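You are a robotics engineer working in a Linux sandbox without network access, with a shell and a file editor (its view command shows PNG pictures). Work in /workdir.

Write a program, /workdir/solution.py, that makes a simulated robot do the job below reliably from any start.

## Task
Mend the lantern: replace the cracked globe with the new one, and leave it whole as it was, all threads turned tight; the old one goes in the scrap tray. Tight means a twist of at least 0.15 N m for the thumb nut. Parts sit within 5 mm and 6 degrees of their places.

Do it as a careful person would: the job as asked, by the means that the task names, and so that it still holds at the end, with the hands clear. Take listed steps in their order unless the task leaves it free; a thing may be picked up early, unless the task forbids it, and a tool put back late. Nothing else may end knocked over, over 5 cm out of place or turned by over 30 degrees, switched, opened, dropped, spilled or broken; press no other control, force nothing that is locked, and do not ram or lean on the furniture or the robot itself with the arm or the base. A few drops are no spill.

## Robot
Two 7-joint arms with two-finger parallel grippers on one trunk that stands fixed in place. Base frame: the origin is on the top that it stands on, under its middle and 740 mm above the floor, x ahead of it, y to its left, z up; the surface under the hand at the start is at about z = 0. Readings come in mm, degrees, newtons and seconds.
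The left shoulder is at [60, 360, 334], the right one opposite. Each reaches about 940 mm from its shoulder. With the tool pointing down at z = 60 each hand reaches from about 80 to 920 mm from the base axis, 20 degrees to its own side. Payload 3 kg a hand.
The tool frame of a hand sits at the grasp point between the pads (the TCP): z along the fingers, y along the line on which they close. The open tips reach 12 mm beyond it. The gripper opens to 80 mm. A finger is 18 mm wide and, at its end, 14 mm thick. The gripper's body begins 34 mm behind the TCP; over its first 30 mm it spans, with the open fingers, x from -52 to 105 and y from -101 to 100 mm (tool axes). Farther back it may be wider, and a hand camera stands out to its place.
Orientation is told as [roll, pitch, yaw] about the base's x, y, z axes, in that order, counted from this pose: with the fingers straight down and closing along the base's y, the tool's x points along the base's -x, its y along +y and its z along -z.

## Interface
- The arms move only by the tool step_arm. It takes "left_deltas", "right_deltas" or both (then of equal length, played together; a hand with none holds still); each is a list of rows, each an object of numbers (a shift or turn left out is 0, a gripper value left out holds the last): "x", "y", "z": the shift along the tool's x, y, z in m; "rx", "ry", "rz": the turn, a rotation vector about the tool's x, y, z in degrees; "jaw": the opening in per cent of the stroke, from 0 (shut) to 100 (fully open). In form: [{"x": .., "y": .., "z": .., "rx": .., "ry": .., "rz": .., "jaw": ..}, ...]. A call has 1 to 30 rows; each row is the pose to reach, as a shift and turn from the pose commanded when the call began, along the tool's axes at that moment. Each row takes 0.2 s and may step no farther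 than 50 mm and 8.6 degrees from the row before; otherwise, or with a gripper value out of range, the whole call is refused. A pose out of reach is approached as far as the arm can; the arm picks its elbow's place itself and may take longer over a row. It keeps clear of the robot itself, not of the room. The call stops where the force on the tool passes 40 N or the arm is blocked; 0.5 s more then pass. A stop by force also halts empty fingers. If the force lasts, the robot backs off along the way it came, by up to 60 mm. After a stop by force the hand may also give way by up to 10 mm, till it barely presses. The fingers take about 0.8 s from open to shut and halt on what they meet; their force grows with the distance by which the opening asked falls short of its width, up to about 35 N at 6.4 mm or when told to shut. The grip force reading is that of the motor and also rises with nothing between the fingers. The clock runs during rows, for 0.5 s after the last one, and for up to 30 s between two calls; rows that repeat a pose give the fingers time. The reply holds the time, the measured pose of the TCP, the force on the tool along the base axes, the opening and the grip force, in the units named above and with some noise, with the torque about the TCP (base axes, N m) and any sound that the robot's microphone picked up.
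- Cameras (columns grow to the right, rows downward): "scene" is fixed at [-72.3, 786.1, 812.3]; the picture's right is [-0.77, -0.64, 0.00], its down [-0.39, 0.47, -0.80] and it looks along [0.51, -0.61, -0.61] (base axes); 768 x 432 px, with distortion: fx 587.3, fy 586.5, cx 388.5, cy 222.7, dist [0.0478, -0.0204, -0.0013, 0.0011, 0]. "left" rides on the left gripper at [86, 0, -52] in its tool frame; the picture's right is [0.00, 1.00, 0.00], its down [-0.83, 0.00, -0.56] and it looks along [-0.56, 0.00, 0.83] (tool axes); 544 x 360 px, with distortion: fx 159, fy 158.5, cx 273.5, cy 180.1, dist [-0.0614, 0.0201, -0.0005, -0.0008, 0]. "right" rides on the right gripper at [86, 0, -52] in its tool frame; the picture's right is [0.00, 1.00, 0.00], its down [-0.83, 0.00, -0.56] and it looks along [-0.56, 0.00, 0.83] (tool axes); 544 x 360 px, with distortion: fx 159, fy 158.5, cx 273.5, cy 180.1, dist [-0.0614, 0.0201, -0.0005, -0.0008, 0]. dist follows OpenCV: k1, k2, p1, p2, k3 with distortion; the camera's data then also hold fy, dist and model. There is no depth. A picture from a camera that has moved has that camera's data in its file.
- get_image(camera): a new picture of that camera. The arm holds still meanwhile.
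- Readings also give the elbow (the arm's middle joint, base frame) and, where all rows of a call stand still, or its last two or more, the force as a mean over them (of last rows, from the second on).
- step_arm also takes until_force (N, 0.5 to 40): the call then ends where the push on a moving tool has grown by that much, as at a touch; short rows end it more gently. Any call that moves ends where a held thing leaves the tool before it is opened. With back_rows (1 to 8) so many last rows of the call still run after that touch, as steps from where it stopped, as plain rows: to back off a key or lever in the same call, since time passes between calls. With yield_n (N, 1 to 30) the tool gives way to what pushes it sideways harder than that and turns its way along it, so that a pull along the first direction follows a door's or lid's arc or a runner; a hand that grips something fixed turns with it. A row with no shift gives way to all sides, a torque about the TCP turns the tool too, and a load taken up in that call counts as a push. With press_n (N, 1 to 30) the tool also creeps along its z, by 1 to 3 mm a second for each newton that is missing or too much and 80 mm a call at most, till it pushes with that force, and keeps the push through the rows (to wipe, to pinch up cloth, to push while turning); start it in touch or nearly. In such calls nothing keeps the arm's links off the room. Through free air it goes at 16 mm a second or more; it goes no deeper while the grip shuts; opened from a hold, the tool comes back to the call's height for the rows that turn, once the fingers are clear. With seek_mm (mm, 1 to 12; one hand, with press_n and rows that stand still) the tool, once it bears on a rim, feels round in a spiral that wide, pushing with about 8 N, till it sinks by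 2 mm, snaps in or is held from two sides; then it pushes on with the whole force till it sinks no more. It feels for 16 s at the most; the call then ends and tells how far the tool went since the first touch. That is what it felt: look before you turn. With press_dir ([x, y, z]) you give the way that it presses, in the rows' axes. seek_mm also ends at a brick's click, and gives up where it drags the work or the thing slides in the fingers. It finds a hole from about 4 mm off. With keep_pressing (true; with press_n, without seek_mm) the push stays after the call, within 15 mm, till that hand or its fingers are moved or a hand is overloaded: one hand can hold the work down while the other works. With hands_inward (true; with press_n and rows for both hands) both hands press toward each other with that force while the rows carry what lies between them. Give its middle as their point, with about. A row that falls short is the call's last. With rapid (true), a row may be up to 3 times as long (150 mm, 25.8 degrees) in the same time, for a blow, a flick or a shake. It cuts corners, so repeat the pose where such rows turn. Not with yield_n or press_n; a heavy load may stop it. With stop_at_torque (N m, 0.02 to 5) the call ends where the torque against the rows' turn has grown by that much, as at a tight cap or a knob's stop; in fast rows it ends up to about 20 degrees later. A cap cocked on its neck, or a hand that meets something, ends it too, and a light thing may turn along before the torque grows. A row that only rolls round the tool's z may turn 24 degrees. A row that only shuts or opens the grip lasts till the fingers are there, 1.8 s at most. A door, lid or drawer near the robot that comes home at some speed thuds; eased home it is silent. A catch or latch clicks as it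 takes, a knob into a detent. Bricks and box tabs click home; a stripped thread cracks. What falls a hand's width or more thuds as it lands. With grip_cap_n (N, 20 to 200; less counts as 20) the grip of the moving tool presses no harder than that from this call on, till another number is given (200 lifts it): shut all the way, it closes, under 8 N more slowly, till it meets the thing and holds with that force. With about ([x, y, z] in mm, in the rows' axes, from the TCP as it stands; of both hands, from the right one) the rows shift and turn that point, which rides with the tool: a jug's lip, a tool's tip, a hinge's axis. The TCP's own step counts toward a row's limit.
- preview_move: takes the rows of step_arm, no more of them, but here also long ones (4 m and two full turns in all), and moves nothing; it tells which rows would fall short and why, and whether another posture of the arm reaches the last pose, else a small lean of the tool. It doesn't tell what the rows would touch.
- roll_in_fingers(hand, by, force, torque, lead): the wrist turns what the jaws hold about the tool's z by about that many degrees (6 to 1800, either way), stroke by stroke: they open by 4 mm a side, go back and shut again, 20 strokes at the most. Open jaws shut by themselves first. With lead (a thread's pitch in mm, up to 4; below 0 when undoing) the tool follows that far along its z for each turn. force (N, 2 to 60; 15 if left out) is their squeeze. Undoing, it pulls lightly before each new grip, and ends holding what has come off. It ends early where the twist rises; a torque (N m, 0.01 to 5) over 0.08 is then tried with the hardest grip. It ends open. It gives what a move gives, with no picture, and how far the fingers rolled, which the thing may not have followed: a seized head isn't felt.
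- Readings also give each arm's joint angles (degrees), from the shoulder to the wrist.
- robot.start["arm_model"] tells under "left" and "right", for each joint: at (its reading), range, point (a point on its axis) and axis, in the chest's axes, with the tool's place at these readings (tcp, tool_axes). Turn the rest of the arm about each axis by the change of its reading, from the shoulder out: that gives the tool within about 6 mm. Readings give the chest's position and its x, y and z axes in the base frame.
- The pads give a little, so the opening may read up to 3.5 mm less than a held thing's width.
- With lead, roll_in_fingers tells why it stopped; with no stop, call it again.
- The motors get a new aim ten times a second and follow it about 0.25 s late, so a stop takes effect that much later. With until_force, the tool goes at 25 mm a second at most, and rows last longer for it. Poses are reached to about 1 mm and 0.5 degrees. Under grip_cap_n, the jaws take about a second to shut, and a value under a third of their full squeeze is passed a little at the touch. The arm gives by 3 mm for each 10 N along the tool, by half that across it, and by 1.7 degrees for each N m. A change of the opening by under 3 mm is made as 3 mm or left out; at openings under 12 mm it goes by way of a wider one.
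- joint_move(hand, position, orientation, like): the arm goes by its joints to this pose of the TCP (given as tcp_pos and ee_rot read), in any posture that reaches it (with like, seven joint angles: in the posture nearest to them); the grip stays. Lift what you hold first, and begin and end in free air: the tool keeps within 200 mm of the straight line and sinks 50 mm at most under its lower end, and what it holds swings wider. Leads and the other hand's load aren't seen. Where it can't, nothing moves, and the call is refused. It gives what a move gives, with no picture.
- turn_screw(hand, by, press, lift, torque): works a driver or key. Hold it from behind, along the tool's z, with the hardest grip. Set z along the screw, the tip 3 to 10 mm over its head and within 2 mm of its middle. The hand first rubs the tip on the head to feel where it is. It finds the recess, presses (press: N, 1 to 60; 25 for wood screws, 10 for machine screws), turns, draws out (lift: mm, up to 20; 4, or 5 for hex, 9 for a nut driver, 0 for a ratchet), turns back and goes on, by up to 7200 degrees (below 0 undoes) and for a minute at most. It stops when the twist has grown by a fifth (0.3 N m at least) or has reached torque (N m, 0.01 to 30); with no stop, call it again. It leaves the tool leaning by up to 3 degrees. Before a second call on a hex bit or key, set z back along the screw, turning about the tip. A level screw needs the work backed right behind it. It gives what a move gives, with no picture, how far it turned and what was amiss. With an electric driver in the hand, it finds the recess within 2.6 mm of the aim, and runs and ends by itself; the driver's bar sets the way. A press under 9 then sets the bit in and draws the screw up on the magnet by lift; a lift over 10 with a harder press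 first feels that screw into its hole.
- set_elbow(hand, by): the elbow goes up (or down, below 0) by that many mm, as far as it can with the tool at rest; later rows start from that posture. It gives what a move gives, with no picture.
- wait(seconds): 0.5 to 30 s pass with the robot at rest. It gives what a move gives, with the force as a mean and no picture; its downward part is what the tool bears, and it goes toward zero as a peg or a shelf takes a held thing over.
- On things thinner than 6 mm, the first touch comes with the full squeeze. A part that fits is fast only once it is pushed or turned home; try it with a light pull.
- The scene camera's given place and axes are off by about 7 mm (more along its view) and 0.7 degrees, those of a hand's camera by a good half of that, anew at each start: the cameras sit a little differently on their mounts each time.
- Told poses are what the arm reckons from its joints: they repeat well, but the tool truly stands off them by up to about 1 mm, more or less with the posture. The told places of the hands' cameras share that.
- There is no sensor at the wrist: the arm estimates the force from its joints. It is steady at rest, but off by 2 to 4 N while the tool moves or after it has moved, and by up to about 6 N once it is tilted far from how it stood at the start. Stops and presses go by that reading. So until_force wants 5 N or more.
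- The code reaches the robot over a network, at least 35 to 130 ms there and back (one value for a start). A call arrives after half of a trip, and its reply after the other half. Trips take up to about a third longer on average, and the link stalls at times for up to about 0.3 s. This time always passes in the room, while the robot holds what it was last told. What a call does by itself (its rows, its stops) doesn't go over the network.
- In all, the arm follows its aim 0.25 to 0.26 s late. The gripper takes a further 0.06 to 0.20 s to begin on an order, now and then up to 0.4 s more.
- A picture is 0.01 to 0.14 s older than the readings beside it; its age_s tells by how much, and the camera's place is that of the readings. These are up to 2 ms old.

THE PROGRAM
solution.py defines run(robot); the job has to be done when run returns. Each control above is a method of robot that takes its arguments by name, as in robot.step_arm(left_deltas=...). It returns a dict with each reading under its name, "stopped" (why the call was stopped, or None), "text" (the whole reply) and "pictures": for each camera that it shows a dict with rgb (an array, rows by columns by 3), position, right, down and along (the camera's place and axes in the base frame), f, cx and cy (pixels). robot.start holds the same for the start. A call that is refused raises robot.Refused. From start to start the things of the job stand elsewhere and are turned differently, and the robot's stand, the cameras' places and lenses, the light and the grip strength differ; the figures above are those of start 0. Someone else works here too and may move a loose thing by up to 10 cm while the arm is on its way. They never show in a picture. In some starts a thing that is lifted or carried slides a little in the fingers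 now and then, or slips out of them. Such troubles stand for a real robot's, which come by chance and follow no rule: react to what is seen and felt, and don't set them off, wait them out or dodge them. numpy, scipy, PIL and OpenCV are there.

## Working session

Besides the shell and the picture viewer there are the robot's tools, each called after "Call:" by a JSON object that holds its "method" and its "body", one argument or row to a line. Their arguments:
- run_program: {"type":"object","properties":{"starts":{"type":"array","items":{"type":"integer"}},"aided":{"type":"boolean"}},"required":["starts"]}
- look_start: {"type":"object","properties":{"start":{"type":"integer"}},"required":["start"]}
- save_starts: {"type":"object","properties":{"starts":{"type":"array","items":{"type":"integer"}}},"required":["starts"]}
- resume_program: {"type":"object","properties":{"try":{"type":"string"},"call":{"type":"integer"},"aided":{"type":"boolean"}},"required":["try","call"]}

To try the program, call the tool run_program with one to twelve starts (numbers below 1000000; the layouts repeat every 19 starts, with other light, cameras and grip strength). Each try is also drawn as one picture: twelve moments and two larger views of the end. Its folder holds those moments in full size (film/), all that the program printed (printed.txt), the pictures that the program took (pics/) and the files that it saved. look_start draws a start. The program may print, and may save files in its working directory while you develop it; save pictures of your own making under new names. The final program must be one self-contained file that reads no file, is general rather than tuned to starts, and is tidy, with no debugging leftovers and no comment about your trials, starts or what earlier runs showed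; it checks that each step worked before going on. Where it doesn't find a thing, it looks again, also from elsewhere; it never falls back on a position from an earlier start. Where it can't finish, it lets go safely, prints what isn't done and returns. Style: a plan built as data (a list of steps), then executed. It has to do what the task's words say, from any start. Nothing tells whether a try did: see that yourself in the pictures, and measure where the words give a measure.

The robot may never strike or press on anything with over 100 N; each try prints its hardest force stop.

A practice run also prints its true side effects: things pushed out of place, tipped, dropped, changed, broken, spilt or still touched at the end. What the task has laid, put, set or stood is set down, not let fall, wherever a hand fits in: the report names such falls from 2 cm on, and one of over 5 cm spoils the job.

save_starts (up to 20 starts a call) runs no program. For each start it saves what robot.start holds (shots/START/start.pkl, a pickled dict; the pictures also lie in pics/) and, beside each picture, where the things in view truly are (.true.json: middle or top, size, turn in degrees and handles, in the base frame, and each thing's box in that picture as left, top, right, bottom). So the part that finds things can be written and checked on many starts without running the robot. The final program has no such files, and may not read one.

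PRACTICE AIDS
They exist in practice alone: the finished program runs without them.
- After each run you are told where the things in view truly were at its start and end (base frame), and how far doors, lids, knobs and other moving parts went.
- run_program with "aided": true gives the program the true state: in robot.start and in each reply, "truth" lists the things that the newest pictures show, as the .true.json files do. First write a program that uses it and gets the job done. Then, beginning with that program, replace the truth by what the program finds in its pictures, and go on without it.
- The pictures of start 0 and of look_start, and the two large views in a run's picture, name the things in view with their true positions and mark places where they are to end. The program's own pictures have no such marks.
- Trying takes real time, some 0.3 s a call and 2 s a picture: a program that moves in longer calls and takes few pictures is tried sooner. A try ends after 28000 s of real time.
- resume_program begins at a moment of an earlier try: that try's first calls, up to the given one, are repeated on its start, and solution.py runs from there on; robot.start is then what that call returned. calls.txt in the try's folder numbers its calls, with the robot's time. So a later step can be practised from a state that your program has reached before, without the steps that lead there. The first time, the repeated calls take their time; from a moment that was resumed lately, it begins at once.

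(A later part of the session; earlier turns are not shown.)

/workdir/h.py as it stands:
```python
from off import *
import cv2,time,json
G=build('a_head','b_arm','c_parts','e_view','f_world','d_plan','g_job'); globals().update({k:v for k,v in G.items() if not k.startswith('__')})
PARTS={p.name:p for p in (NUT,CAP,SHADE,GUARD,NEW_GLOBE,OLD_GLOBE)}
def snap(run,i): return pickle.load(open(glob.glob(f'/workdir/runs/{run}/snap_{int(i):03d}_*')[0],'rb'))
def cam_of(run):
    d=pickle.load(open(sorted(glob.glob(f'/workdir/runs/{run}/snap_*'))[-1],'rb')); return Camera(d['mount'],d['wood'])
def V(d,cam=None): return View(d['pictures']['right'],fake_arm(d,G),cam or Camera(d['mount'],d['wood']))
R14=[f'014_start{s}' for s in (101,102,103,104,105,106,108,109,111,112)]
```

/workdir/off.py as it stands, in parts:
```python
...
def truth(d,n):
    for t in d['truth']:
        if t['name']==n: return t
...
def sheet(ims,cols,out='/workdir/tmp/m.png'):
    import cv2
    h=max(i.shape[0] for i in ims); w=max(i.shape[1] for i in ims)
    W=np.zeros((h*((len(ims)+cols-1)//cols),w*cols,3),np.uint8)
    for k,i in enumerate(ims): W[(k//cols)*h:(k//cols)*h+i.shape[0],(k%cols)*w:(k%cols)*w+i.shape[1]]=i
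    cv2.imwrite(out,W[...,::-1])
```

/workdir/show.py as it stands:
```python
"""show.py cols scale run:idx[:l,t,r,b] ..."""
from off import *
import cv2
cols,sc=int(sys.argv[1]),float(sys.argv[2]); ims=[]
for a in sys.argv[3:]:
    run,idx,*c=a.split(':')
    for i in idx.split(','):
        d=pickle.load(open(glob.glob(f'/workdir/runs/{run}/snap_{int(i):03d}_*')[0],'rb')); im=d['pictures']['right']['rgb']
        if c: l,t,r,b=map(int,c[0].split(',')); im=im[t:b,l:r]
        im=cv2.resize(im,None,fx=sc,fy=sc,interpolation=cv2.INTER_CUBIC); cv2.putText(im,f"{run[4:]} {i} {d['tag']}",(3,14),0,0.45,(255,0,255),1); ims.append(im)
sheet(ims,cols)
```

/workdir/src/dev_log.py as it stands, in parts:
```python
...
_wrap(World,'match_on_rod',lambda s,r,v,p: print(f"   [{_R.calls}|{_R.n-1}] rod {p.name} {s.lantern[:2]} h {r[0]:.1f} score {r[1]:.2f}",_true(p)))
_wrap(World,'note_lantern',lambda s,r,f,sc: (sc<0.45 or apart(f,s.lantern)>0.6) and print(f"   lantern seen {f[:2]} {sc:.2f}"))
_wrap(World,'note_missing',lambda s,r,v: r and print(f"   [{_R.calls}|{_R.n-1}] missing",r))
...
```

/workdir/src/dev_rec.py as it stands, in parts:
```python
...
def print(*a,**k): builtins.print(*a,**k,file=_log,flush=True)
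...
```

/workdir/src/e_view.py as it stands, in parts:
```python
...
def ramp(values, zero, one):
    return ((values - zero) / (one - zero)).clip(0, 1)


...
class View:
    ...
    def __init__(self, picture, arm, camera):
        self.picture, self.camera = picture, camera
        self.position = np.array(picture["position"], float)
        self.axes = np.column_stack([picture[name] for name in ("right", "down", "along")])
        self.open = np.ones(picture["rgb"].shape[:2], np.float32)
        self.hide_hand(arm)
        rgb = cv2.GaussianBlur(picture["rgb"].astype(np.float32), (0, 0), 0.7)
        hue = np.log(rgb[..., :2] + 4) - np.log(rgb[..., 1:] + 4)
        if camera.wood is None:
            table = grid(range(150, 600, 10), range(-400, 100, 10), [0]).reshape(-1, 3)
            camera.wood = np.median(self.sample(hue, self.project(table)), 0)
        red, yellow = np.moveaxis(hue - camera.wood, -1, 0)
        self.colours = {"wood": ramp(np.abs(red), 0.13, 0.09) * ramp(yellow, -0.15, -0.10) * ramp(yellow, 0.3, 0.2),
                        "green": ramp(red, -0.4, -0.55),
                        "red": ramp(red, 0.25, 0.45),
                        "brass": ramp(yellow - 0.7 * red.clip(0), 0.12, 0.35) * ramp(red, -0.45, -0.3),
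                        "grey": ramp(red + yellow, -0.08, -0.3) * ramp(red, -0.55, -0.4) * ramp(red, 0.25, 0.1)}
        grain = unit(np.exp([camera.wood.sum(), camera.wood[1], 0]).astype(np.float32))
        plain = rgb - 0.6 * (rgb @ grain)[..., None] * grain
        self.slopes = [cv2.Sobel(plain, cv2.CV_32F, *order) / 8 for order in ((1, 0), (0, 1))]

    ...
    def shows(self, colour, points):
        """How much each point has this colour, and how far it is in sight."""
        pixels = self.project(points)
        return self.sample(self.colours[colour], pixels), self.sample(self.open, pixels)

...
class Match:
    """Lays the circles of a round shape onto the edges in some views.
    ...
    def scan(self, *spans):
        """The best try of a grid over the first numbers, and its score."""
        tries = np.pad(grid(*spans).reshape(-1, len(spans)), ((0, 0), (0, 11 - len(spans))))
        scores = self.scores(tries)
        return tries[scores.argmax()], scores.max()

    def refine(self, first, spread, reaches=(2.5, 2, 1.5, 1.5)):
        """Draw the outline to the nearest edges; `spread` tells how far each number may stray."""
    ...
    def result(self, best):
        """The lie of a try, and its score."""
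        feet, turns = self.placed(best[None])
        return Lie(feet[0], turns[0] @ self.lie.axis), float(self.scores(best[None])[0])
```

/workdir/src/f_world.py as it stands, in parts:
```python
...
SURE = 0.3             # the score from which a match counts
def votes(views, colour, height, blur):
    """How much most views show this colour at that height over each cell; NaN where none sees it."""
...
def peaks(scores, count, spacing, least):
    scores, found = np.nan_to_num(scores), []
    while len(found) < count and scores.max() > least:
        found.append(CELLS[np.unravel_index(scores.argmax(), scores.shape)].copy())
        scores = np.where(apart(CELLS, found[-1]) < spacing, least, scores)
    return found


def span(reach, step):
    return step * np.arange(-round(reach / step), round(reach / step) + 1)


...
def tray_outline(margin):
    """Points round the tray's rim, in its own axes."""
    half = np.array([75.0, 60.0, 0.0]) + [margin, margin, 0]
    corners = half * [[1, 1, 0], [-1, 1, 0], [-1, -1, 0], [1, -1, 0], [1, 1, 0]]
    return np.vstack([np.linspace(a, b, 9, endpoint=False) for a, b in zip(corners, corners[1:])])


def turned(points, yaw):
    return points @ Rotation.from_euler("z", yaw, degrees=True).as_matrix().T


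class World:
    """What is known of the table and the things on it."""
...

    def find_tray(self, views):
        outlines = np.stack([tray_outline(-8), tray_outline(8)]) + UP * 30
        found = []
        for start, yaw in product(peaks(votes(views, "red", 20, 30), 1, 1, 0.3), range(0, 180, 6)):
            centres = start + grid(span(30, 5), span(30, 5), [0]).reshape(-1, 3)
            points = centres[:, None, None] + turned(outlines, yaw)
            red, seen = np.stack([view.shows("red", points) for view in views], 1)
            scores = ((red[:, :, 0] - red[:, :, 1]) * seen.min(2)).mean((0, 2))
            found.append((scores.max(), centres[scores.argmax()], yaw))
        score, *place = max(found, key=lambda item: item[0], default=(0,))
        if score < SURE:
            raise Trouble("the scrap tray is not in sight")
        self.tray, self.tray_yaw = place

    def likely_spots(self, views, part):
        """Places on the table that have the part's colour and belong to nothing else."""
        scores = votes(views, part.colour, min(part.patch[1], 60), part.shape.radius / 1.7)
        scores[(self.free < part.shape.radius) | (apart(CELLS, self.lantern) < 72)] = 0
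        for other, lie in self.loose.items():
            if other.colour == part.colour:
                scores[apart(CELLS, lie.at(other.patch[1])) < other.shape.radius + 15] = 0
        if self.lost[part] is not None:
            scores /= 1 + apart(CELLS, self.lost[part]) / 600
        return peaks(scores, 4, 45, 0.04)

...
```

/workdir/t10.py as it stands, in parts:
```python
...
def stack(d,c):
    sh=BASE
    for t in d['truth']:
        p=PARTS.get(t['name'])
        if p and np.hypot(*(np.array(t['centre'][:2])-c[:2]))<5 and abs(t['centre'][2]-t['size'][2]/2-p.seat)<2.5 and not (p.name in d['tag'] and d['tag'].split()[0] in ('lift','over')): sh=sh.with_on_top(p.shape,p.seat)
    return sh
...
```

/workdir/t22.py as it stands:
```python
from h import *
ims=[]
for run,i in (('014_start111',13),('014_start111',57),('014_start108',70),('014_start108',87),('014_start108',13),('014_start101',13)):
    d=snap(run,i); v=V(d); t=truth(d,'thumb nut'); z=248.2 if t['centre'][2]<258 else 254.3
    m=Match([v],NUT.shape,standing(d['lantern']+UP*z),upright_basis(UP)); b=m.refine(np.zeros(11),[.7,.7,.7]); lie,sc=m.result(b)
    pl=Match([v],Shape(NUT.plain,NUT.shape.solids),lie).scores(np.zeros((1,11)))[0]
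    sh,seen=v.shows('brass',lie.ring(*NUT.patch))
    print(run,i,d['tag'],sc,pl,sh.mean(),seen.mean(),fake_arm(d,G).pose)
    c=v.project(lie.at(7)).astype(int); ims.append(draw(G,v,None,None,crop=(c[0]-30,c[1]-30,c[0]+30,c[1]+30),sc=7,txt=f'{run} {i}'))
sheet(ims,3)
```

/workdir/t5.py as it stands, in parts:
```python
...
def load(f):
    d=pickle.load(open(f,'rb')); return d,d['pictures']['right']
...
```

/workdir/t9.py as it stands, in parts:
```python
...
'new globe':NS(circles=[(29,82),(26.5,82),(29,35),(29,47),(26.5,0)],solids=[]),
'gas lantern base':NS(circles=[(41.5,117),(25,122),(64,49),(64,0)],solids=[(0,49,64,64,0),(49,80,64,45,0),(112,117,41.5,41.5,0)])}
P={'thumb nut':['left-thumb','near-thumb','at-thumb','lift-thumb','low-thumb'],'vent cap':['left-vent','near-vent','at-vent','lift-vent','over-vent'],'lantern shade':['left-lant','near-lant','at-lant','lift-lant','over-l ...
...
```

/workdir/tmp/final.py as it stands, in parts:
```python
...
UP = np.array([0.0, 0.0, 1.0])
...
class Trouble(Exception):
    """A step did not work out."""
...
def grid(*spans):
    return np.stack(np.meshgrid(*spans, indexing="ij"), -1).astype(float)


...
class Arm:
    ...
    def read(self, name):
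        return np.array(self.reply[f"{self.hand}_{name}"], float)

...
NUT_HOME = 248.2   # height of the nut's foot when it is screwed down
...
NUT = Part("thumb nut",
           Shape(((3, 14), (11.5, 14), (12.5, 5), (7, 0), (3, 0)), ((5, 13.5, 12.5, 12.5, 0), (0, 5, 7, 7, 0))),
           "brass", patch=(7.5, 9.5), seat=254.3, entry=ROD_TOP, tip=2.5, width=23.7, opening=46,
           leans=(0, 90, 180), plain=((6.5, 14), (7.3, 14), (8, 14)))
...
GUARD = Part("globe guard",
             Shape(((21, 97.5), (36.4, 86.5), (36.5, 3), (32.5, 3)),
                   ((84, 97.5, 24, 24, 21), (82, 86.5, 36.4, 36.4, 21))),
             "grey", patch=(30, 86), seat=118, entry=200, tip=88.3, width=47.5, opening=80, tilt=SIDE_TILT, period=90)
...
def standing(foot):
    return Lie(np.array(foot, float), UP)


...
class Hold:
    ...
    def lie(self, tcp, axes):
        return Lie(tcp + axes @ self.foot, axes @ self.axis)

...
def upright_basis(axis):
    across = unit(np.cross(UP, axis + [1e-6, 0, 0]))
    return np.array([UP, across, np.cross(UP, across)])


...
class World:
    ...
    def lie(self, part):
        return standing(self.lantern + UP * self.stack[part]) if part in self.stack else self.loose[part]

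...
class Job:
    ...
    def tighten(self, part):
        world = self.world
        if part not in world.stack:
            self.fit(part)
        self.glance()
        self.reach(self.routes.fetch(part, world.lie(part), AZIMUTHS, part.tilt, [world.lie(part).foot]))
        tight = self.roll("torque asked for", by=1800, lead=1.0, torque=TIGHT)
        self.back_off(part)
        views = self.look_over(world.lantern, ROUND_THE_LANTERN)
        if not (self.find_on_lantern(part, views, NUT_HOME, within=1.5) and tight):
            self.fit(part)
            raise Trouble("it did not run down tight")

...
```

View /workdir/tmp/m.png

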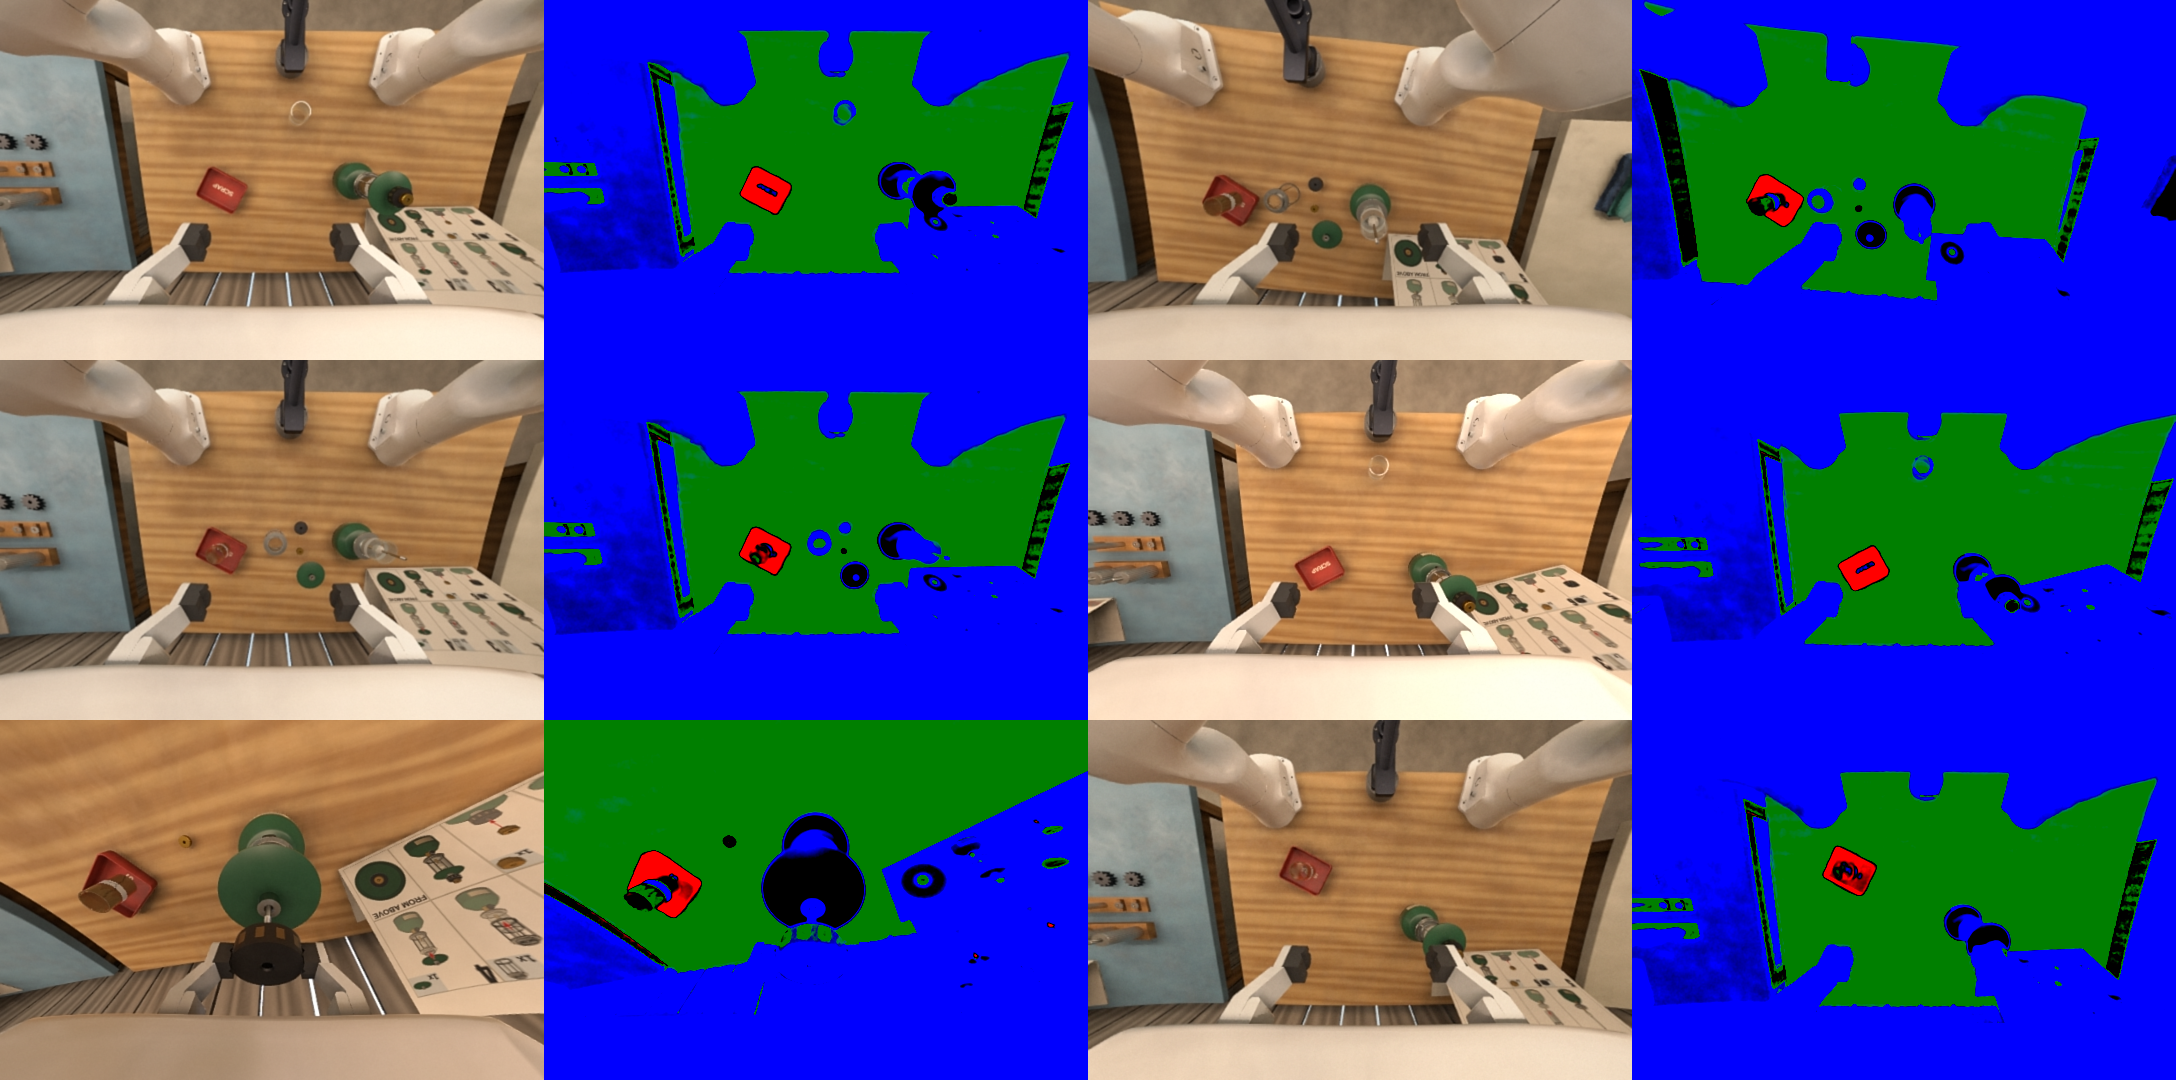

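```bash
cd /workdir; for r in runs/014_*; do echo == $r; awk '/^[a-z]/{step=$0} /hold off|SLID|left the tool/{print "  " step " :: " substr($0,1,170)}' $r/log.txt | sed 's/  */ /g'; done
```

```text
== runs/014_start101
== runs/014_start102
 lift off the globe guard :: [125|32] SLID [2.1 0.2 3.7] level 65
 lift off the globe guard :: [126] t=381.4 step_arm p=[471.7, -337.0, 136.6] F=[5.5, 3.3, 3.3] M=[0.04, 0.21, -0.44] w=7.8 ['stopped in row 15 (right hand): the held thing left the tool; the co
== runs/014_start103
 put the globe guard back :: [205] t=480.1 step_arm p=[389.0, -50.9, 145.0] F=[0.5, -0.5, -1.4] M=[0.18, 0.18, -0.15] w=30.5 ['stopped in row 9 (right hand): the held thing left the tool; the c
 put the globe guard back :: [254] t=560.9 step_arm p=[386.5, -51.6, 142.2] F=[0.8, -0.8, -1.5] M=[0.29, 0.1, 0.07] w=3.2 ['stopped in row 9 (right hand): the held thing left the tool; the comm
 put the globe guard back :: [318|90] hold off [ 0.1 -0.4 4.2] tilt 0
 put the globe guard back :: [320|91] hold off [ 0. -0.4 4.2] tilt 0
 put the globe guard back :: [329|92] hold off [ 1.1 -1.9 8.6] tilt 2
 put the globe guard back :: [337|93] hold off [-0.6 -0.2 8.8] tilt 1
 put the globe guard back :: [345|94] hold off [0. 0.2 8.8] tilt 0
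 put the globe guard back :: [353|95] hold off [-0.1 -0.2 8. ] tilt 0
 put the globe guard back :: [361|96] hold off [ 0.2 -0.4 7.8] tilt 0
 put the globe guard back :: [367|97] hold off [-0.4 -0.2 8.2] tilt 0
 put the globe guard back :: [375|98] hold off [-0.3 0.2 8.5] tilt 0
 put the globe guard back :: [383|99] hold off [-0. 0.2 7.9] tilt 0
 put the globe guard back :: [390] t=806.6 step_arm p=[391.4, 218.4, 335.0] F=[-0.3, -1.8, 0.8] M=[0.09, -0.03, 0.0] w=0.0 ['stopped in row 3 (right hand): the held thing left the tool; the com
== runs/014_start104
 put the globe guard back :: [204] t=500.4 step_arm p=[445.1, -171.8, 149.7] F=[1.8, -2.5, -2.2] M=[0.15, 0.53, 0.12] w=25.9 ['stopped in row 10 (right hand): the held thing left the tool; the 
 put the globe guard back :: [324|97] hold off [1.4 0. 1.9] tilt 7
 put the globe guard back :: [326|98] hold off [ 1.2 -0.6 2.3] tilt 7
== runs/014_start105
== runs/014_start106
 put the vent cap back :: [272] t=610.6 step_arm p=[310.1, 150.8, 109.7] F=[-0.6, -1.2, -0.8] M=[0.13, -0.09, -0.12] w=22.4 ['stopped in row 19 (right hand): the held thing left the tool; th
== runs/014_start108
== runs/014_start109
 unscrew the thumb nut and set it aside :: [46] t=260.5 step_arm p=[427.0, 117.0, 303.1] F=[0.3, -0.2, 1.8] M=[-0.06, -0.03, 0.06] w=0.0 ['heard: thud', 'stopped in row 8 (right hand): the held thing left th
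== runs/014_start111
 lift off the vent cap :: [175|64] hold off [-0.6 2.9 -1.3] tilt 0
== runs/014_start112
 lift off the globe guard :: [128|32] hold off [ 1.3 -2.8 -0.3] tilt 1
 lift off the globe guard :: [130|33] hold off [ 1.1 -3.1 0.5] tilt 1
 put the cracked globe into the scrap tray :: [158|39] hold off [ 2.6 -0.2 -0. ] tilt 0
 fit the new globe :: [181|44] hold off [ 0.6 -2.8 0.6] tilt 1
 fit the new globe :: [183|45] hold off [ 0.8 -2.6 0.6] tilt 0
 put the globe guard back :: [209|50] hold off [1.5 0.2 5.3] tilt 0
 put the globe guard back :: [211|51] hold off [ 1.4 -0.4 4.1] tilt 1
 put the globe guard back :: [220|52] hold off [1.4 0.1 4.5] tilt 1
 put the globe guard back :: [229|53] hold off [ 1.7 -0.2 5. ] tilt 0
 put the globe guard back :: [238|54] hold off [ 1.4 -0.4 5.1] tilt 0
 put the globe guard back :: [247|55] hold off [1.3 0. 4.8] tilt 0
 put the globe guard back :: [256|56] hold off [ 0.8 -0.3 4.7] tilt 0
 put the globe guard back :: [264] t=590.6 step_arm p=[206.5, 127.1, 268.7] F=[-2.0, -0.7, 1.0] M=[0.2, -0.32, -0.18] w=7.5 ['stopped in row 10 (right hand): the held thing left the tool; the c
```

```bash
cd /workdir; grep -c "" runs/010_*/log.txt | head -3; grep -H "left the tool" runs/0{0,10}*/log.txt runs/0{0,10}*/printed.txt 2>/dev/null | cut -c1-200; sed -n 1,110p src/x_aided.py | grep -n -i "guard\|tip" | head -20; sed -n 40,50p runs/014_start103/log.txt | cut -c1-220
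```

```text
runs/010_start101/log.txt:106
runs/010_start102/log.txt:59
runs/010_start103/log.txt:28
runs/010_start102/log.txt:      [61] t=247.9 step_arm p=[394.8, 36.2, 290.4] F=[-0.3, 0.7, -0.4] M=[-0.04, 0.09, 0.01] w=0.0 ['head pan, tilt: [17.7, 61.8]', 'heard: thud', 'stopped in row 6 (right ha
runs/010_start102/log.txt:TROUBLE the right arm did not get there: stopped in row 6 (right hand): the held thing left the tool; the commanded pose is now the measured one
runs/010_start103/log.txt:      [93] t=286.6 step_arm p=[546.6, -69.8, 234.6] F=[0.1, 2.3, 1.1] M=[-0.18, -0.01, 0.09] w=0.0 ['heard: thud', 'stopped in row 12 (right hand): the held thing left the to
runs/010_start103/log.txt:TROUBLE the right arm did not get there: stopped in row 12 (right hand): the held thing left the tool; the commanded pose is now the measured one
runs/010_start104/log.txt:      [59] t=256.0 step_arm p=[290.9, 123.0, 274.6] F=[1.4, -1.1, -0.3] M=[0.09, 0.25, 0.11] w=18.4 ['stopped in row 4 (right hand): the held thing left the tool; the command
runs/010_start104/log.txt:TROUBLE the right arm did not get there: stopped in row 4 (right hand): the held thing left the tool; the commanded pose is now the measured one
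runs/010_start105/log.txt:      [33] t=221.6 step_arm p=[604.9, -287.6, 299.6] F=[-1.4, 1.2, 0.1] M=[-0.16, -0.21, 0.15] w=0.0 ['heard: thud', 'stopped in row 8 (right hand): the held thing left the t
runs/010_start105/log.txt:TROUBLE the right arm did not get there: stopped in row 8 (right hand): the held thing left the tool; the commanded pose is now the measured one
runs/010_start111/log.txt:      [30] t=214.9 step_arm p=[492.4, 16.9, 299.2] F=[1.4, 1.2, -0.6] M=[-0.17, 0.16, -0.05] w=0.0 ['stopped in row 4 (right hand): the held thing left the tool; the commande
runs/010_start111/log.txt:TROUBLE the right arm did not get there: stopped in row 4 (right hand): the held thing left the tool; the commanded pose is now the measured one
runs/010_start112/log.txt:      [123] t=331.3 step_arm p=[499.0, -39.1, 168.3] F=[0.2, -1.0, 1.8] M=[-0.03, -0.32, -0.06] w=15.4 ['heard: thud', 'stopped in row 16 (right hand): the held thing left th
runs/010_start112/log.txt:TROUBLE the right arm did not get there: stopped in row 16 (right hand): the held thing left the tool; the commanded pose is now the measured one
runs/010_start111/printed.txt:<run_path>.Trouble: the right arm did not get there: stopped in row 4 (right hand): the held thing left the tool; the commanded pose is now the measured one
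4:    def __init__(s): s.table=Table(); s.places={}; s.stack=[OLD_GLOBE,GUARD,SHADE,CAP,NUT]
106:        for p in (CAP,SHADE,GUARD,OLD_GLOBE): j.take_off(p)
107:        for p in (NEW_GLOBE,GUARD,SHADE,CAP): j.fit(p)
   [166] reach [175.   22.4  73.2 195.   65. ] room 0.86 q [ 50.  10.  -1. 104.  36. 121.  36.]
   [170|43] lie new globe near [175.   22.4] c=[174.6  22.5  41. ] lean 0 az 0 score 0.50 true c=[175.0, 23.0, 41.0] tilt 0 yaw -155.0
   [178] carry to [388.2 219.1 118. ] room 1.00 az -165->-255 tilt 65->65 level 65
   [187] down [388.2 219.1 118. ] high 0.5 F [1.3 0.5 3.3]
   [190|46] rod new globe [388.2 218.9] h 118.1 score 0.47 true c=[389.0, 219.0, 159.0] tilt 0 yaw 115.0
put the globe guard back
   [193] reach [389.3 -50.1 101.6 120.   65. ] room 1.00 q [ 15. -12.  -3. 132.  59.  91.  55.]
   [197|49] lie globe guard near [389.3 -50.1] c=[389.4 -50.7  48.8] lean 0 az 0 score 0.76 true c=[390.0, -49.0, 49.0] tilt 0 yaw -164.0
      [205] t=480.1 step_arm p=[389.0, -50.9, 145.0] F=[0.5, -0.5, -1.4] M=[0.18, 0.18, -0.15] w=30.5 ['stopped in row 9 (right hand): the held thing left the tool; the commanded pose is now the measured one']
  trouble: it slipped out of the fingers
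   lantern seen [389.4 217.9] 0.57
```

```bash
cd /workdir; python3 show.py 3 4 014_start103:90,92,99:200,130,350,290 014_start101:32,35,50:200,130,350,290; sed -n 195,208p runs/014_start103/calls.txt | cut -c1-250
```

```text
195 467.4 s get_image
196 469.5 s step_arm
197 469.6 s get_image
198 470.7 s step_arm
199 472.9 s step_arm
200 473.7 s step_arm
201 474.5 s step_arm
202 475.4 s step_arm
203 476.2 s step_arm
204 477.9 s step_arm
205 480.1 s step_arm
206 481.7 s step_arm
207 485.4 s wait
208 486.2 s step_arm
```

```bash
cd /workdir; python3 - <<'E'
import re
p='src/f_world.py'; s=open(p).read()
a=s.index("    def find_tray(self, views):"); b=s.index("    def likely_spots")
s=s[:a]+'''    def find_tray(self, views):
        """The tray is where its rim has red on the inside only."""
        outlines = np.stack([tray_outline(-6), tray_outline(6)]) + UP * 30

        def best(centres, yaw):
            red, seen = np.stack([view.shows("red", centres[:, None, None] + turned(outlines, yaw)) for view in views], 1)
            scores = ((red[:, :, 0] - red[:, :, 1]) * seen.min(2)).sum((0, 2)) / (seen.min(2).sum((0, 2)) + 10)
            return scores.max(), tuple(centres[scores.argmax()]), yaw

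        offsets = grid(span(48, 4), span(48, 4), [0]).reshape(-1, 3)
        spots = peaks(votes(views, "red", 20, 40), 1, 1, 0.1)
        score, centre, yaw = max((best(spot + offsets, yaw) for spot in spots for yaw in range(0, 180, 6)), default=[0] * 3)
        if score < SURE:
            raise Trouble("the scrap tray is not in sight")
        self.tray, self.tray_yaw = np.array(centre), yaw

'''+s[b:]
open(p,'w').write(s)
p='src/e_view.py'; s=open(p).read()
s=s.replace('''        self.colours = {"wood"''','''        glare = ramp(rgb[..., 1], 195, 220) * ramp(rgb[..., 1] - rgb[..., 2], 30, 60)
        self.colours = {"wood"''')
s=s.replace('''"brass": ramp(yellow - 0.7 * red.clip(0), 0.12, 0.35) * ramp(red, -0.45, -0.3),''','''"brass": np.maximum(ramp(yellow - 0.7 * red.clip(0), 0.12, 0.35) * ramp(red, -0.45, -0.3), glare),''')
open(p,'w').write(s)
E
cat > t24.py <<'E'
from h import *
import re
for run in R14:
    cam=cam_of(run); fs=sorted(glob.glob(f'/workdir/runs/{run}/snap_*attempt-look_round*')+glob.glob(f'/workdir/runs/{run}/snap_*look_it_over-look_round*'))
    out=[]; gl=[]
    for k in range(0,min(len(fs),25),5):
        ds=[pickle.load(open(f,'rb')) for f in fs[k:k+5]]; vs=[V(d,cam) for d in ds]; w=World()
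        tt=[t for d in ds for t in d['truth'] if 'tray' in t['name']]
        try: t0=time.time(); w.find_tray(vs); out.append(f"{w.tray[:2]} {w.tray_yaw}")
        except Trouble: out.append('none')
        gl.append(max((v.colours['brass']*v.open).sum() for v in vs))
    print(run,out,tt[:1] and (tt[0].get('centre'),tt[0].get('yaw')),np.round(gl),round(time.time()-t0,1))
E
python3 t24.py; python3 t22.py
```

```text
014_start101 ['[ 375. -220.] 60', '[ 375. -220.] 60', '[ 374. -220.] 60', '[ 374. -218.] 60'] ([375.0, -220.0, 15.0], -119.0) [1414. 1477.  927. 1099.] 0.4
014_start102 ['[ 463. -150.] 90', '[ 460. -151.] 90', '[ 462. -148.] 90', '[ 461. -148.] 90', '[ 461. -152.] 90'] [] [2772. 1784. 1142. 4428. 2312.] 0.4
014_start103 ['[ 426. -240.] 60', '[ 427. -240.] 60', '[ 428. -240.] 60', '[ 425. -241.] 60', '[ 427. -240.] 60'] ([426.0, -240.0, 15.0], -119.0) [1197. 1931.  788. 1145. 1790.] 0.4
014_start104 ['[ 264. -175.] 72', '[ 261. -173.] 72', '[ 263. -171.] 72', '[ 262. -174.] 72', '[ 261. -173.] 72'] ([262.0, -172.0, 15.0], -108.0) [1203. 1490. 1442. 1074. 1561.] 0.4
014_start105 ['[522. -95.] 84', '[522. -94.] 84'] ([524.0, -91.0, 15.0], -97.0) [616. 922.] 0.4
014_start106 ['[ 488. -209.] 120', '[ 486. -211.] 120', '[ 485. -203.] 114', '[ 488. -209.] 120', '[ 486. -211.] 120'] ([487.0, -211.0, 15.0], -62.0) [1366. 2818. 2959.  929. 1931.] 0.5
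014_start108 ['[ 280. -255.] 60', '[ 279. -254.] 60', '[ 279. -254.] 60', '[ 277. -257.] 60', '[ 281. -254.] 60'] ([279.0, -257.0, 15.0], -118.0) [1952. 2068. 1660. 1721. 2010.] 0.5
014_start109 ['[ 476. -220.] 108', '[ 474. -221.] 108', '[ 477. -222.] 108', '[ 476. -220.] 108', '[ 473. -220.] 108'] ([474.0, -221.0, 15.0], -70.0) [3500. 3607. 1740. 5915. 1869.] 0.5
014_start111 ['[ 274. -155.] 84', '[ 270. -152.] 84', '[ 270. -155.] 84', '[ 274. -154.] 84', '[ 274. -155.] 84'] ([272.0, -155.0, 15.0], -96.0) [1106. 1360.  637. 1097. 1491.] 0.4
014_start112 ['[ 240. -119.] 60', '[ 237. -118.] 60', '[ 240. -122.] 60'] [] [ 861. 1568.  706.] 0.5
014_start111 13 _reach2-reach 0.6467724861216096 0.15253138777722208 0.9070328 1.0 [491.5  17.6 332.9 -45.1   0.4]
014_start111 57 _reach2-reach 0.5977475108132084 0.131404474960498 1.0 1.0 [491.9  17.8 334.7  -0.1   0. ]
014_start108 70 _reach2-reach 0.6801154827423361 0.11507491963579355 0.8676286 1.0 [460.1 137.6 339.2 -45.    0.1]
014_start108 87 _reach2-reach 0.6830507935805482 0.10611337575428252 0.8962701 1.0 [459.7 137.4 338.5 -44.9  -0.1]
014_start108 13 _reach2-reach 0.5192049498399022 0.12271167858205416 1.0 1.0 [ 460.2  137.5  333.1 -179.7   -0.1]
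014_start101 13 _reach2-reach 0.6461939632915863 0.14362457173508836 0.99406105 1.0 [379.6 106.2 332.3 -14.7  -0.2]
```

```bash
cd /workdir; cat > t23.py <<'E'
from h import *
ims=[]
for run,idx in (('014_start109',(0,1,2,3)),('014_start106',(0,2))):
  cam=cam_of(run)
  for i in idx:
    d=snap(run,i); v=V(d,cam)
    im=v.picture['rgb']; c=v.colours; rgb=im.astype(float); gl=ramp(rgb[..., 1], 195, 220) * ramp(rgb[..., 1] - rgb[..., 2], 30, 60)
    ims+= [im, (np.stack([c['brass'],c['wood']*.3,gl],-1)*255).astype(np.uint8)]
sheet(ims,4)
for run in R14:
    cam=cam_of(run); mx=[]
    for f in sorted(glob.glob(f'/workdir/runs/{run}/snap_*'))[:70:3]:
        d=pickle.load(open(f,'rb')); v=V(d,cam); w=(v.colours['wood']>.5)&(v.open>0); mx.append(np.percentile(v.picture['rgb'][...,1][w],99))
    print(run,cam.wood,np.median(mx),max(mx))
E
python3 t23.py
```

```text
014_start101 [0.32 0.46] 159.0 173.0
014_start102 [0.32 0.5 ] 170.0 198.0
014_start103 [0.33 0.48] 162.0 180.0
014_start104 [0.3  0.47] 143.0 156.0
014_start105 [0.28 0.43] 173.0 189.0
014_start106 [0.36 0.5 ] 164.0 188.0
014_start108 [0.35 0.51] 140.0 154.0
014_start109 [0.37 0.51] 176.5 193.0
014_start111 [0.3  0.44] 159.0 181.0
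014_start112 [0.32 0.47] 176.0 196.0
```

View /workdir/tmp/m.png

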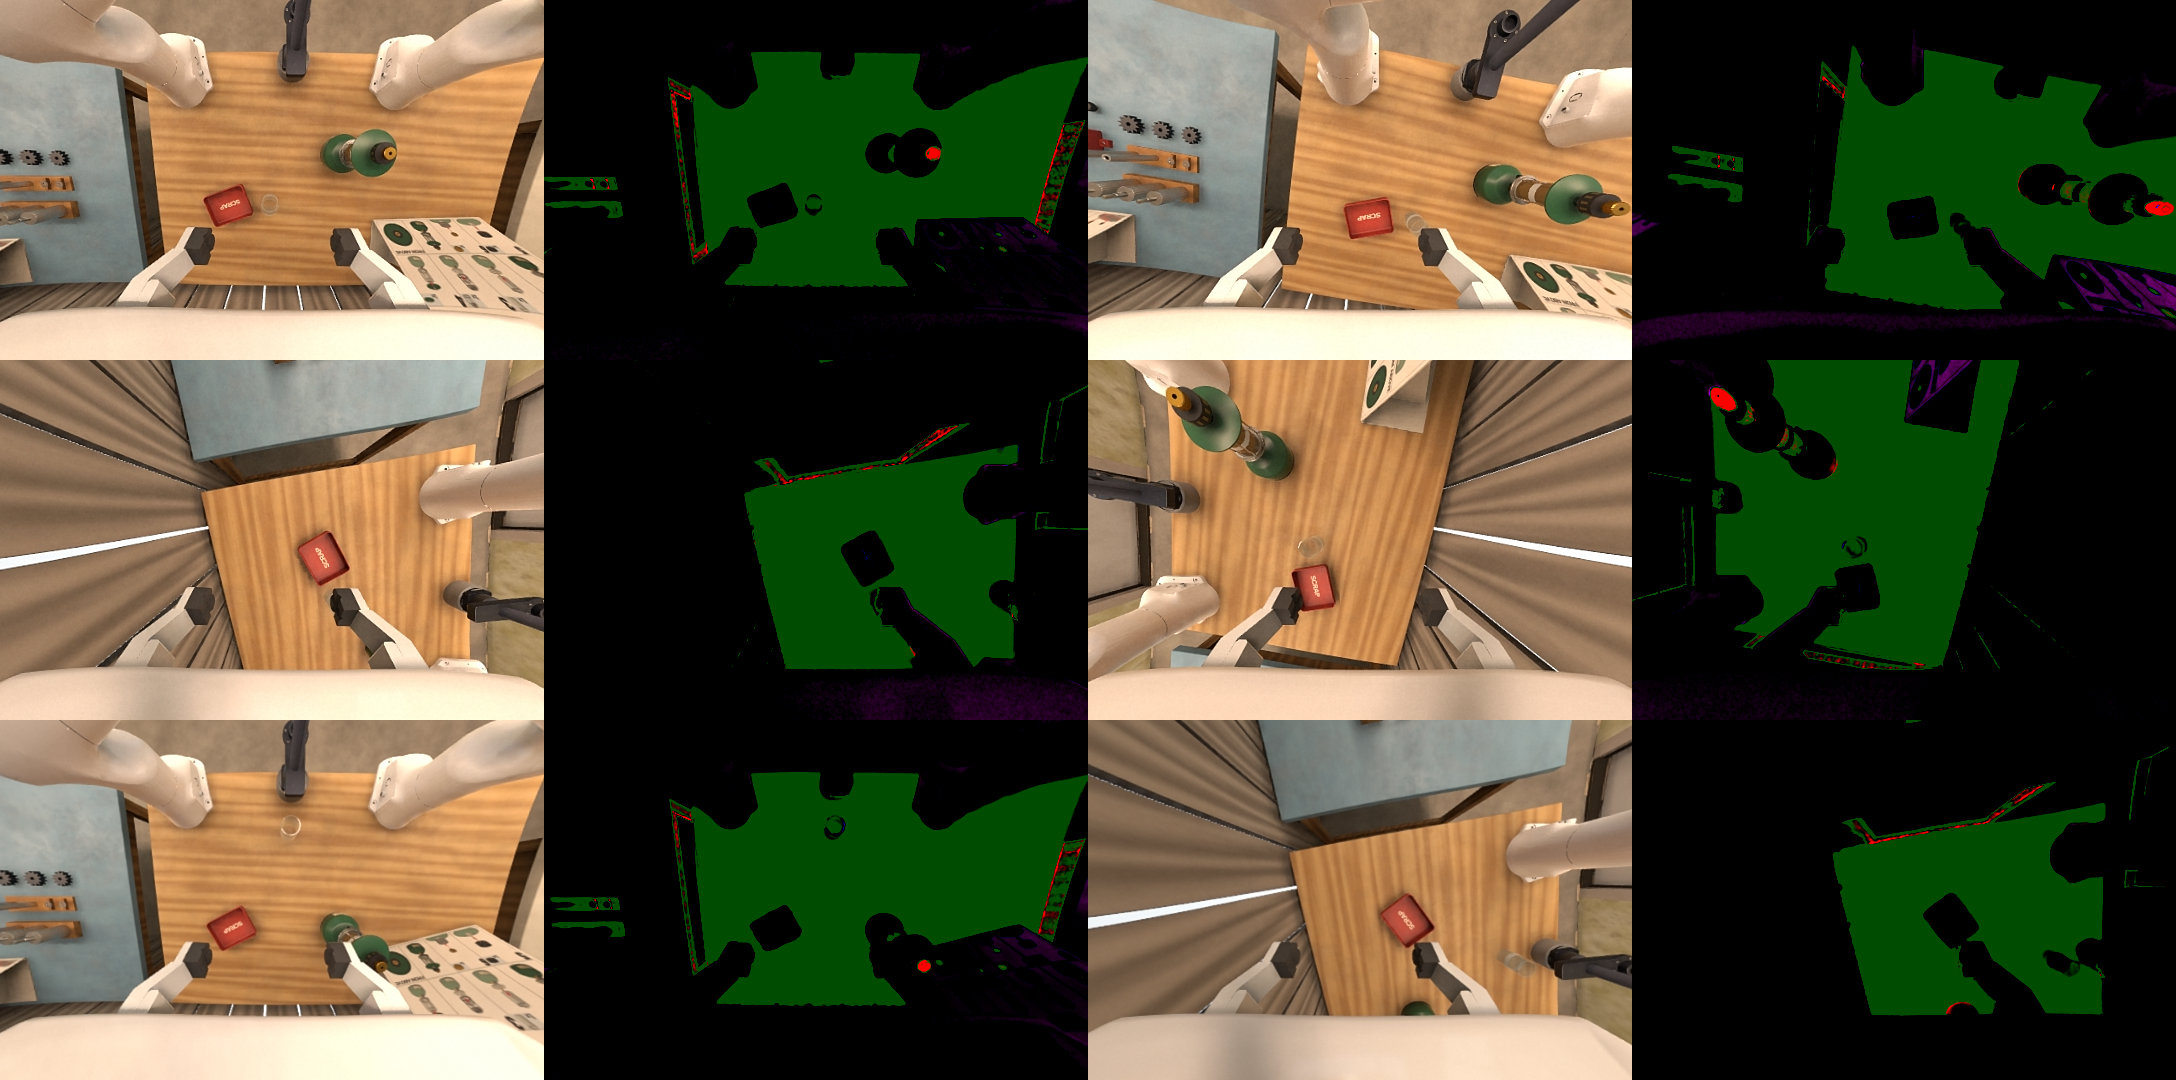

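```bash
cd /workdir; sed -i 's/glare = ramp(rgb\[..., 1\], 195, 220) \* ramp(rgb\[..., 1\] - rgb\[..., 2\], 30, 60)/glare = ramp(rgb[..., 1], 200, 220) * ramp(rgb[..., 1] - rgb[..., 2], 45, 75)/' src/e_view.py; python3 t22.py | cut -c1-110
cat > t25.py <<'E'
from h import *
import re
res={}
for run in R14:
    for l in open(f'/workdir/runs/{run}/log.txt'):
        m=re.match(r'\s+\[\d+\|(\d+)\] rod (globe guard|new globe|cracked globe|lantern shade|vent cap|thumb nut)',l)
        if not m: continue
        d=snap(run,m[1]); part=PARTS[m[2]]; t=truth(d,part.name)
        if 'look_over' in d['tag'] or t is None: continue
        v=V(d); L=d['lantern']; c=np.array(t['centre']); tl=[x for x in d['truth'] if x['name'] in('lantern','lantern body','lantern base')]
        play={'globe guard':3,'new globe':2,'cracked globe':2}.get(part.name,1)
        z0=NUT_HOME if part==NUT and c[2]<258 else part.seat
        mt=Match([v],part.shape,standing(L+UP*z0),upright_basis(UP))
        f,_=mt.scan([0],span(1.5*play,play/2),span(1.5*play,play/2)); lie,sc=mt.result(mt.refine(f,[.2,play/2,play/2]))
        fs=[]
        for dz in (3,6):
            m2=Match([v],part.shape,standing(L+UP*(z0+dz)),upright_basis(UP)); f,_=m2.scan([0],span(1.5*play,play/2),span(1.5*play,play/2)); fs.append(m2.result(m2.refine(f,[.2,play/2,play/2]))[1]-sc)
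        res.setdefault(part.name,[]).append([*(lie.foot-c)[:2],*(L-c)[:2],sc,*fs])
        if part==GUARD: print(run,m[1],d['tag'],(lie.foot-c)[:2],(L-c)[:2],f"{sc:.2f}",np.array(fs))
for k,r in res.items():
    r=np.array(r); print(k,len(r),'fit err',np.hypot(r[:,0],r[:,1]).mean().round(2),np.hypot(r[:,0],r[:,1]).max().round(2),'axis err',np.hypot(r[:,2],r[:,3]).mean().round(2),np.hypot(r[:,2],r[:,3]).max().round(2),'score min',r[:,4].min().round(2),'gain max',r[:,5:].max(0),r[:,5:].mean(0))
E
python3 t25.py
```

```text
014_start111 13 _reach2-reach 0.6467724861216096 0.15253138777722208 0.88425255 1.0 [491.5  17.6 332.9 -45.1  
014_start111 57 _reach2-reach 0.5977475108132084 0.131404474960498 1.0 1.0 [491.9  17.8 334.7  -0.1   0. ]
014_start108 70 _reach2-reach 0.6801154827423361 0.11507491963579355 0.8494358 1.0 [460.1 137.6 339.2 -45.    
014_start108 87 _reach2-reach 0.6830507935805482 0.10611337575428252 0.8851469 1.0 [459.7 137.4 338.5 -44.9  -
014_start108 13 _reach2-reach 0.5192049498399022 0.12271167858205416 1.0 1.0 [ 460.2  137.5  333.1 -179.7   -0
014_start101 13 _reach2-reach 0.6461939632915863 0.14362457173508836 0.99406105 1.0 [379.6 106.2 332.3 -14.7  
014_start101 31 _reach2-reach [-0.71 -0.46] [-1.05 -0.32] 0.61 [-0.01 -0.03]
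014_start101 52 bring-put [-0.68 -0.73] [-0.19  0.46] 0.61 [-0. -0.]
014_start102 31 _reach2-reach [-1.09 -1.02] [-0.28 -1.01] 0.52 [-0.04 -0.08]
014_start102 64 bring-put [-0.27 -1.1 ] [ 2.41 -0.24] 0.47 [ 0.01 -0.09]
014_start103 31 _reach2-reach [-0.81 -1.04] [-0.62 -0.69] 0.62 [-0.01 -0.05]
014_start104 31 _reach2-reach [ 0.54 -1.62] [-0.23 -1.32] 0.65 [-0.05 -0.04]
014_start104 104 bring-put [ 0.07 -1.09] [ 1.99 -0.86] 0.68 [ 0.   -0.04]
014_start105 31 _reach2-reach [ 1.32 -1.04] [ 1.29 -1.  ] 0.65 [-0.01 -0.05]
014_start105 52 bring-put [ 0.31 -1.75] [ 1.12 -1.16] 0.66 [-0.01 -0.02]
014_start106 31 _reach2-reach [0.68 0.47] [-0.01  0.82] 0.57 [-0.01 -0.03]
014_start106 57 bring-put [0.33 0.84] [-0.74  0.99] 0.61 [-0.01 -0.04]
014_start108 31 _reach2-reach [-0.06  0.23] [0.   0.67] 0.56 [-0.   -0.03]
014_start108 52 bring-put [-0.13  0.56] [-0.36  0.69] 0.57 [ 0.   -0.08]
014_start111 75 _reach2-reach [-0.56  0.61] [-1.26  0.34] 0.55 [0.01 0.01]
014_start111 96 bring-put [-0.84  0.13] [-1.12  0.42] 0.55 [0.01 0.02]
014_start111 116 _reach2-reach [-1.22  0.13] [-1.7   0.88] 0.58 [-0.01 -0.02]
014_start111 119 bring-put [-0.91  0.24] [-1.24  0.43] 0.60 [-0.01 -0.01]
014_start112 31 _reach2-reach [ 2.06 -0.5 ] [ 1.07 -0.09] 0.64 [-0.02 -0.04]
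014_start112 67 _reach2-reach [ 1.68 -1.5 ] [ 0.76 -1.17] 0.64 [-0.01 -0.01]
014_start112 70 bring-put [ 1.62 -1.8 ] [ 1.11 -0.31] 0.66 [-0.02 -0.04]
thumb nut 37 fit err 1.33 2.69 axis err 1.41 2.38 score min 0.52 gain max [ 0.   -0.01] [-0.   -0.12]
vent cap 17 fit err 1.37 2.65 axis err 1.27 2.42 score min 0.47 gain max [ 0.   -0.04] [-0.02 -0.1 ]
lantern shade 17 fit err 1.16 2.39 axis err 1.09 1.65 score min 0.63 gain max [-0.03 -0.11] [-0.04 -0.2 ]
globe guard 20 fit err 1.26 2.42 axis err 1.28 2.42 score min 0.47 gain max [0.01 0.02] [-0.01 -0.03]
cracked globe 9 fit err 1.53 2.27 axis err 1.37 2.17 score min 0.42 gain max [-0.01 -0.05] [-0.03 -0.07]
new globe 9 fit err 1.14 1.91 axis err 0.93 2.44 score min 0.46 gain max [-0.01 -0.05] [-0.02 -0.07]
```

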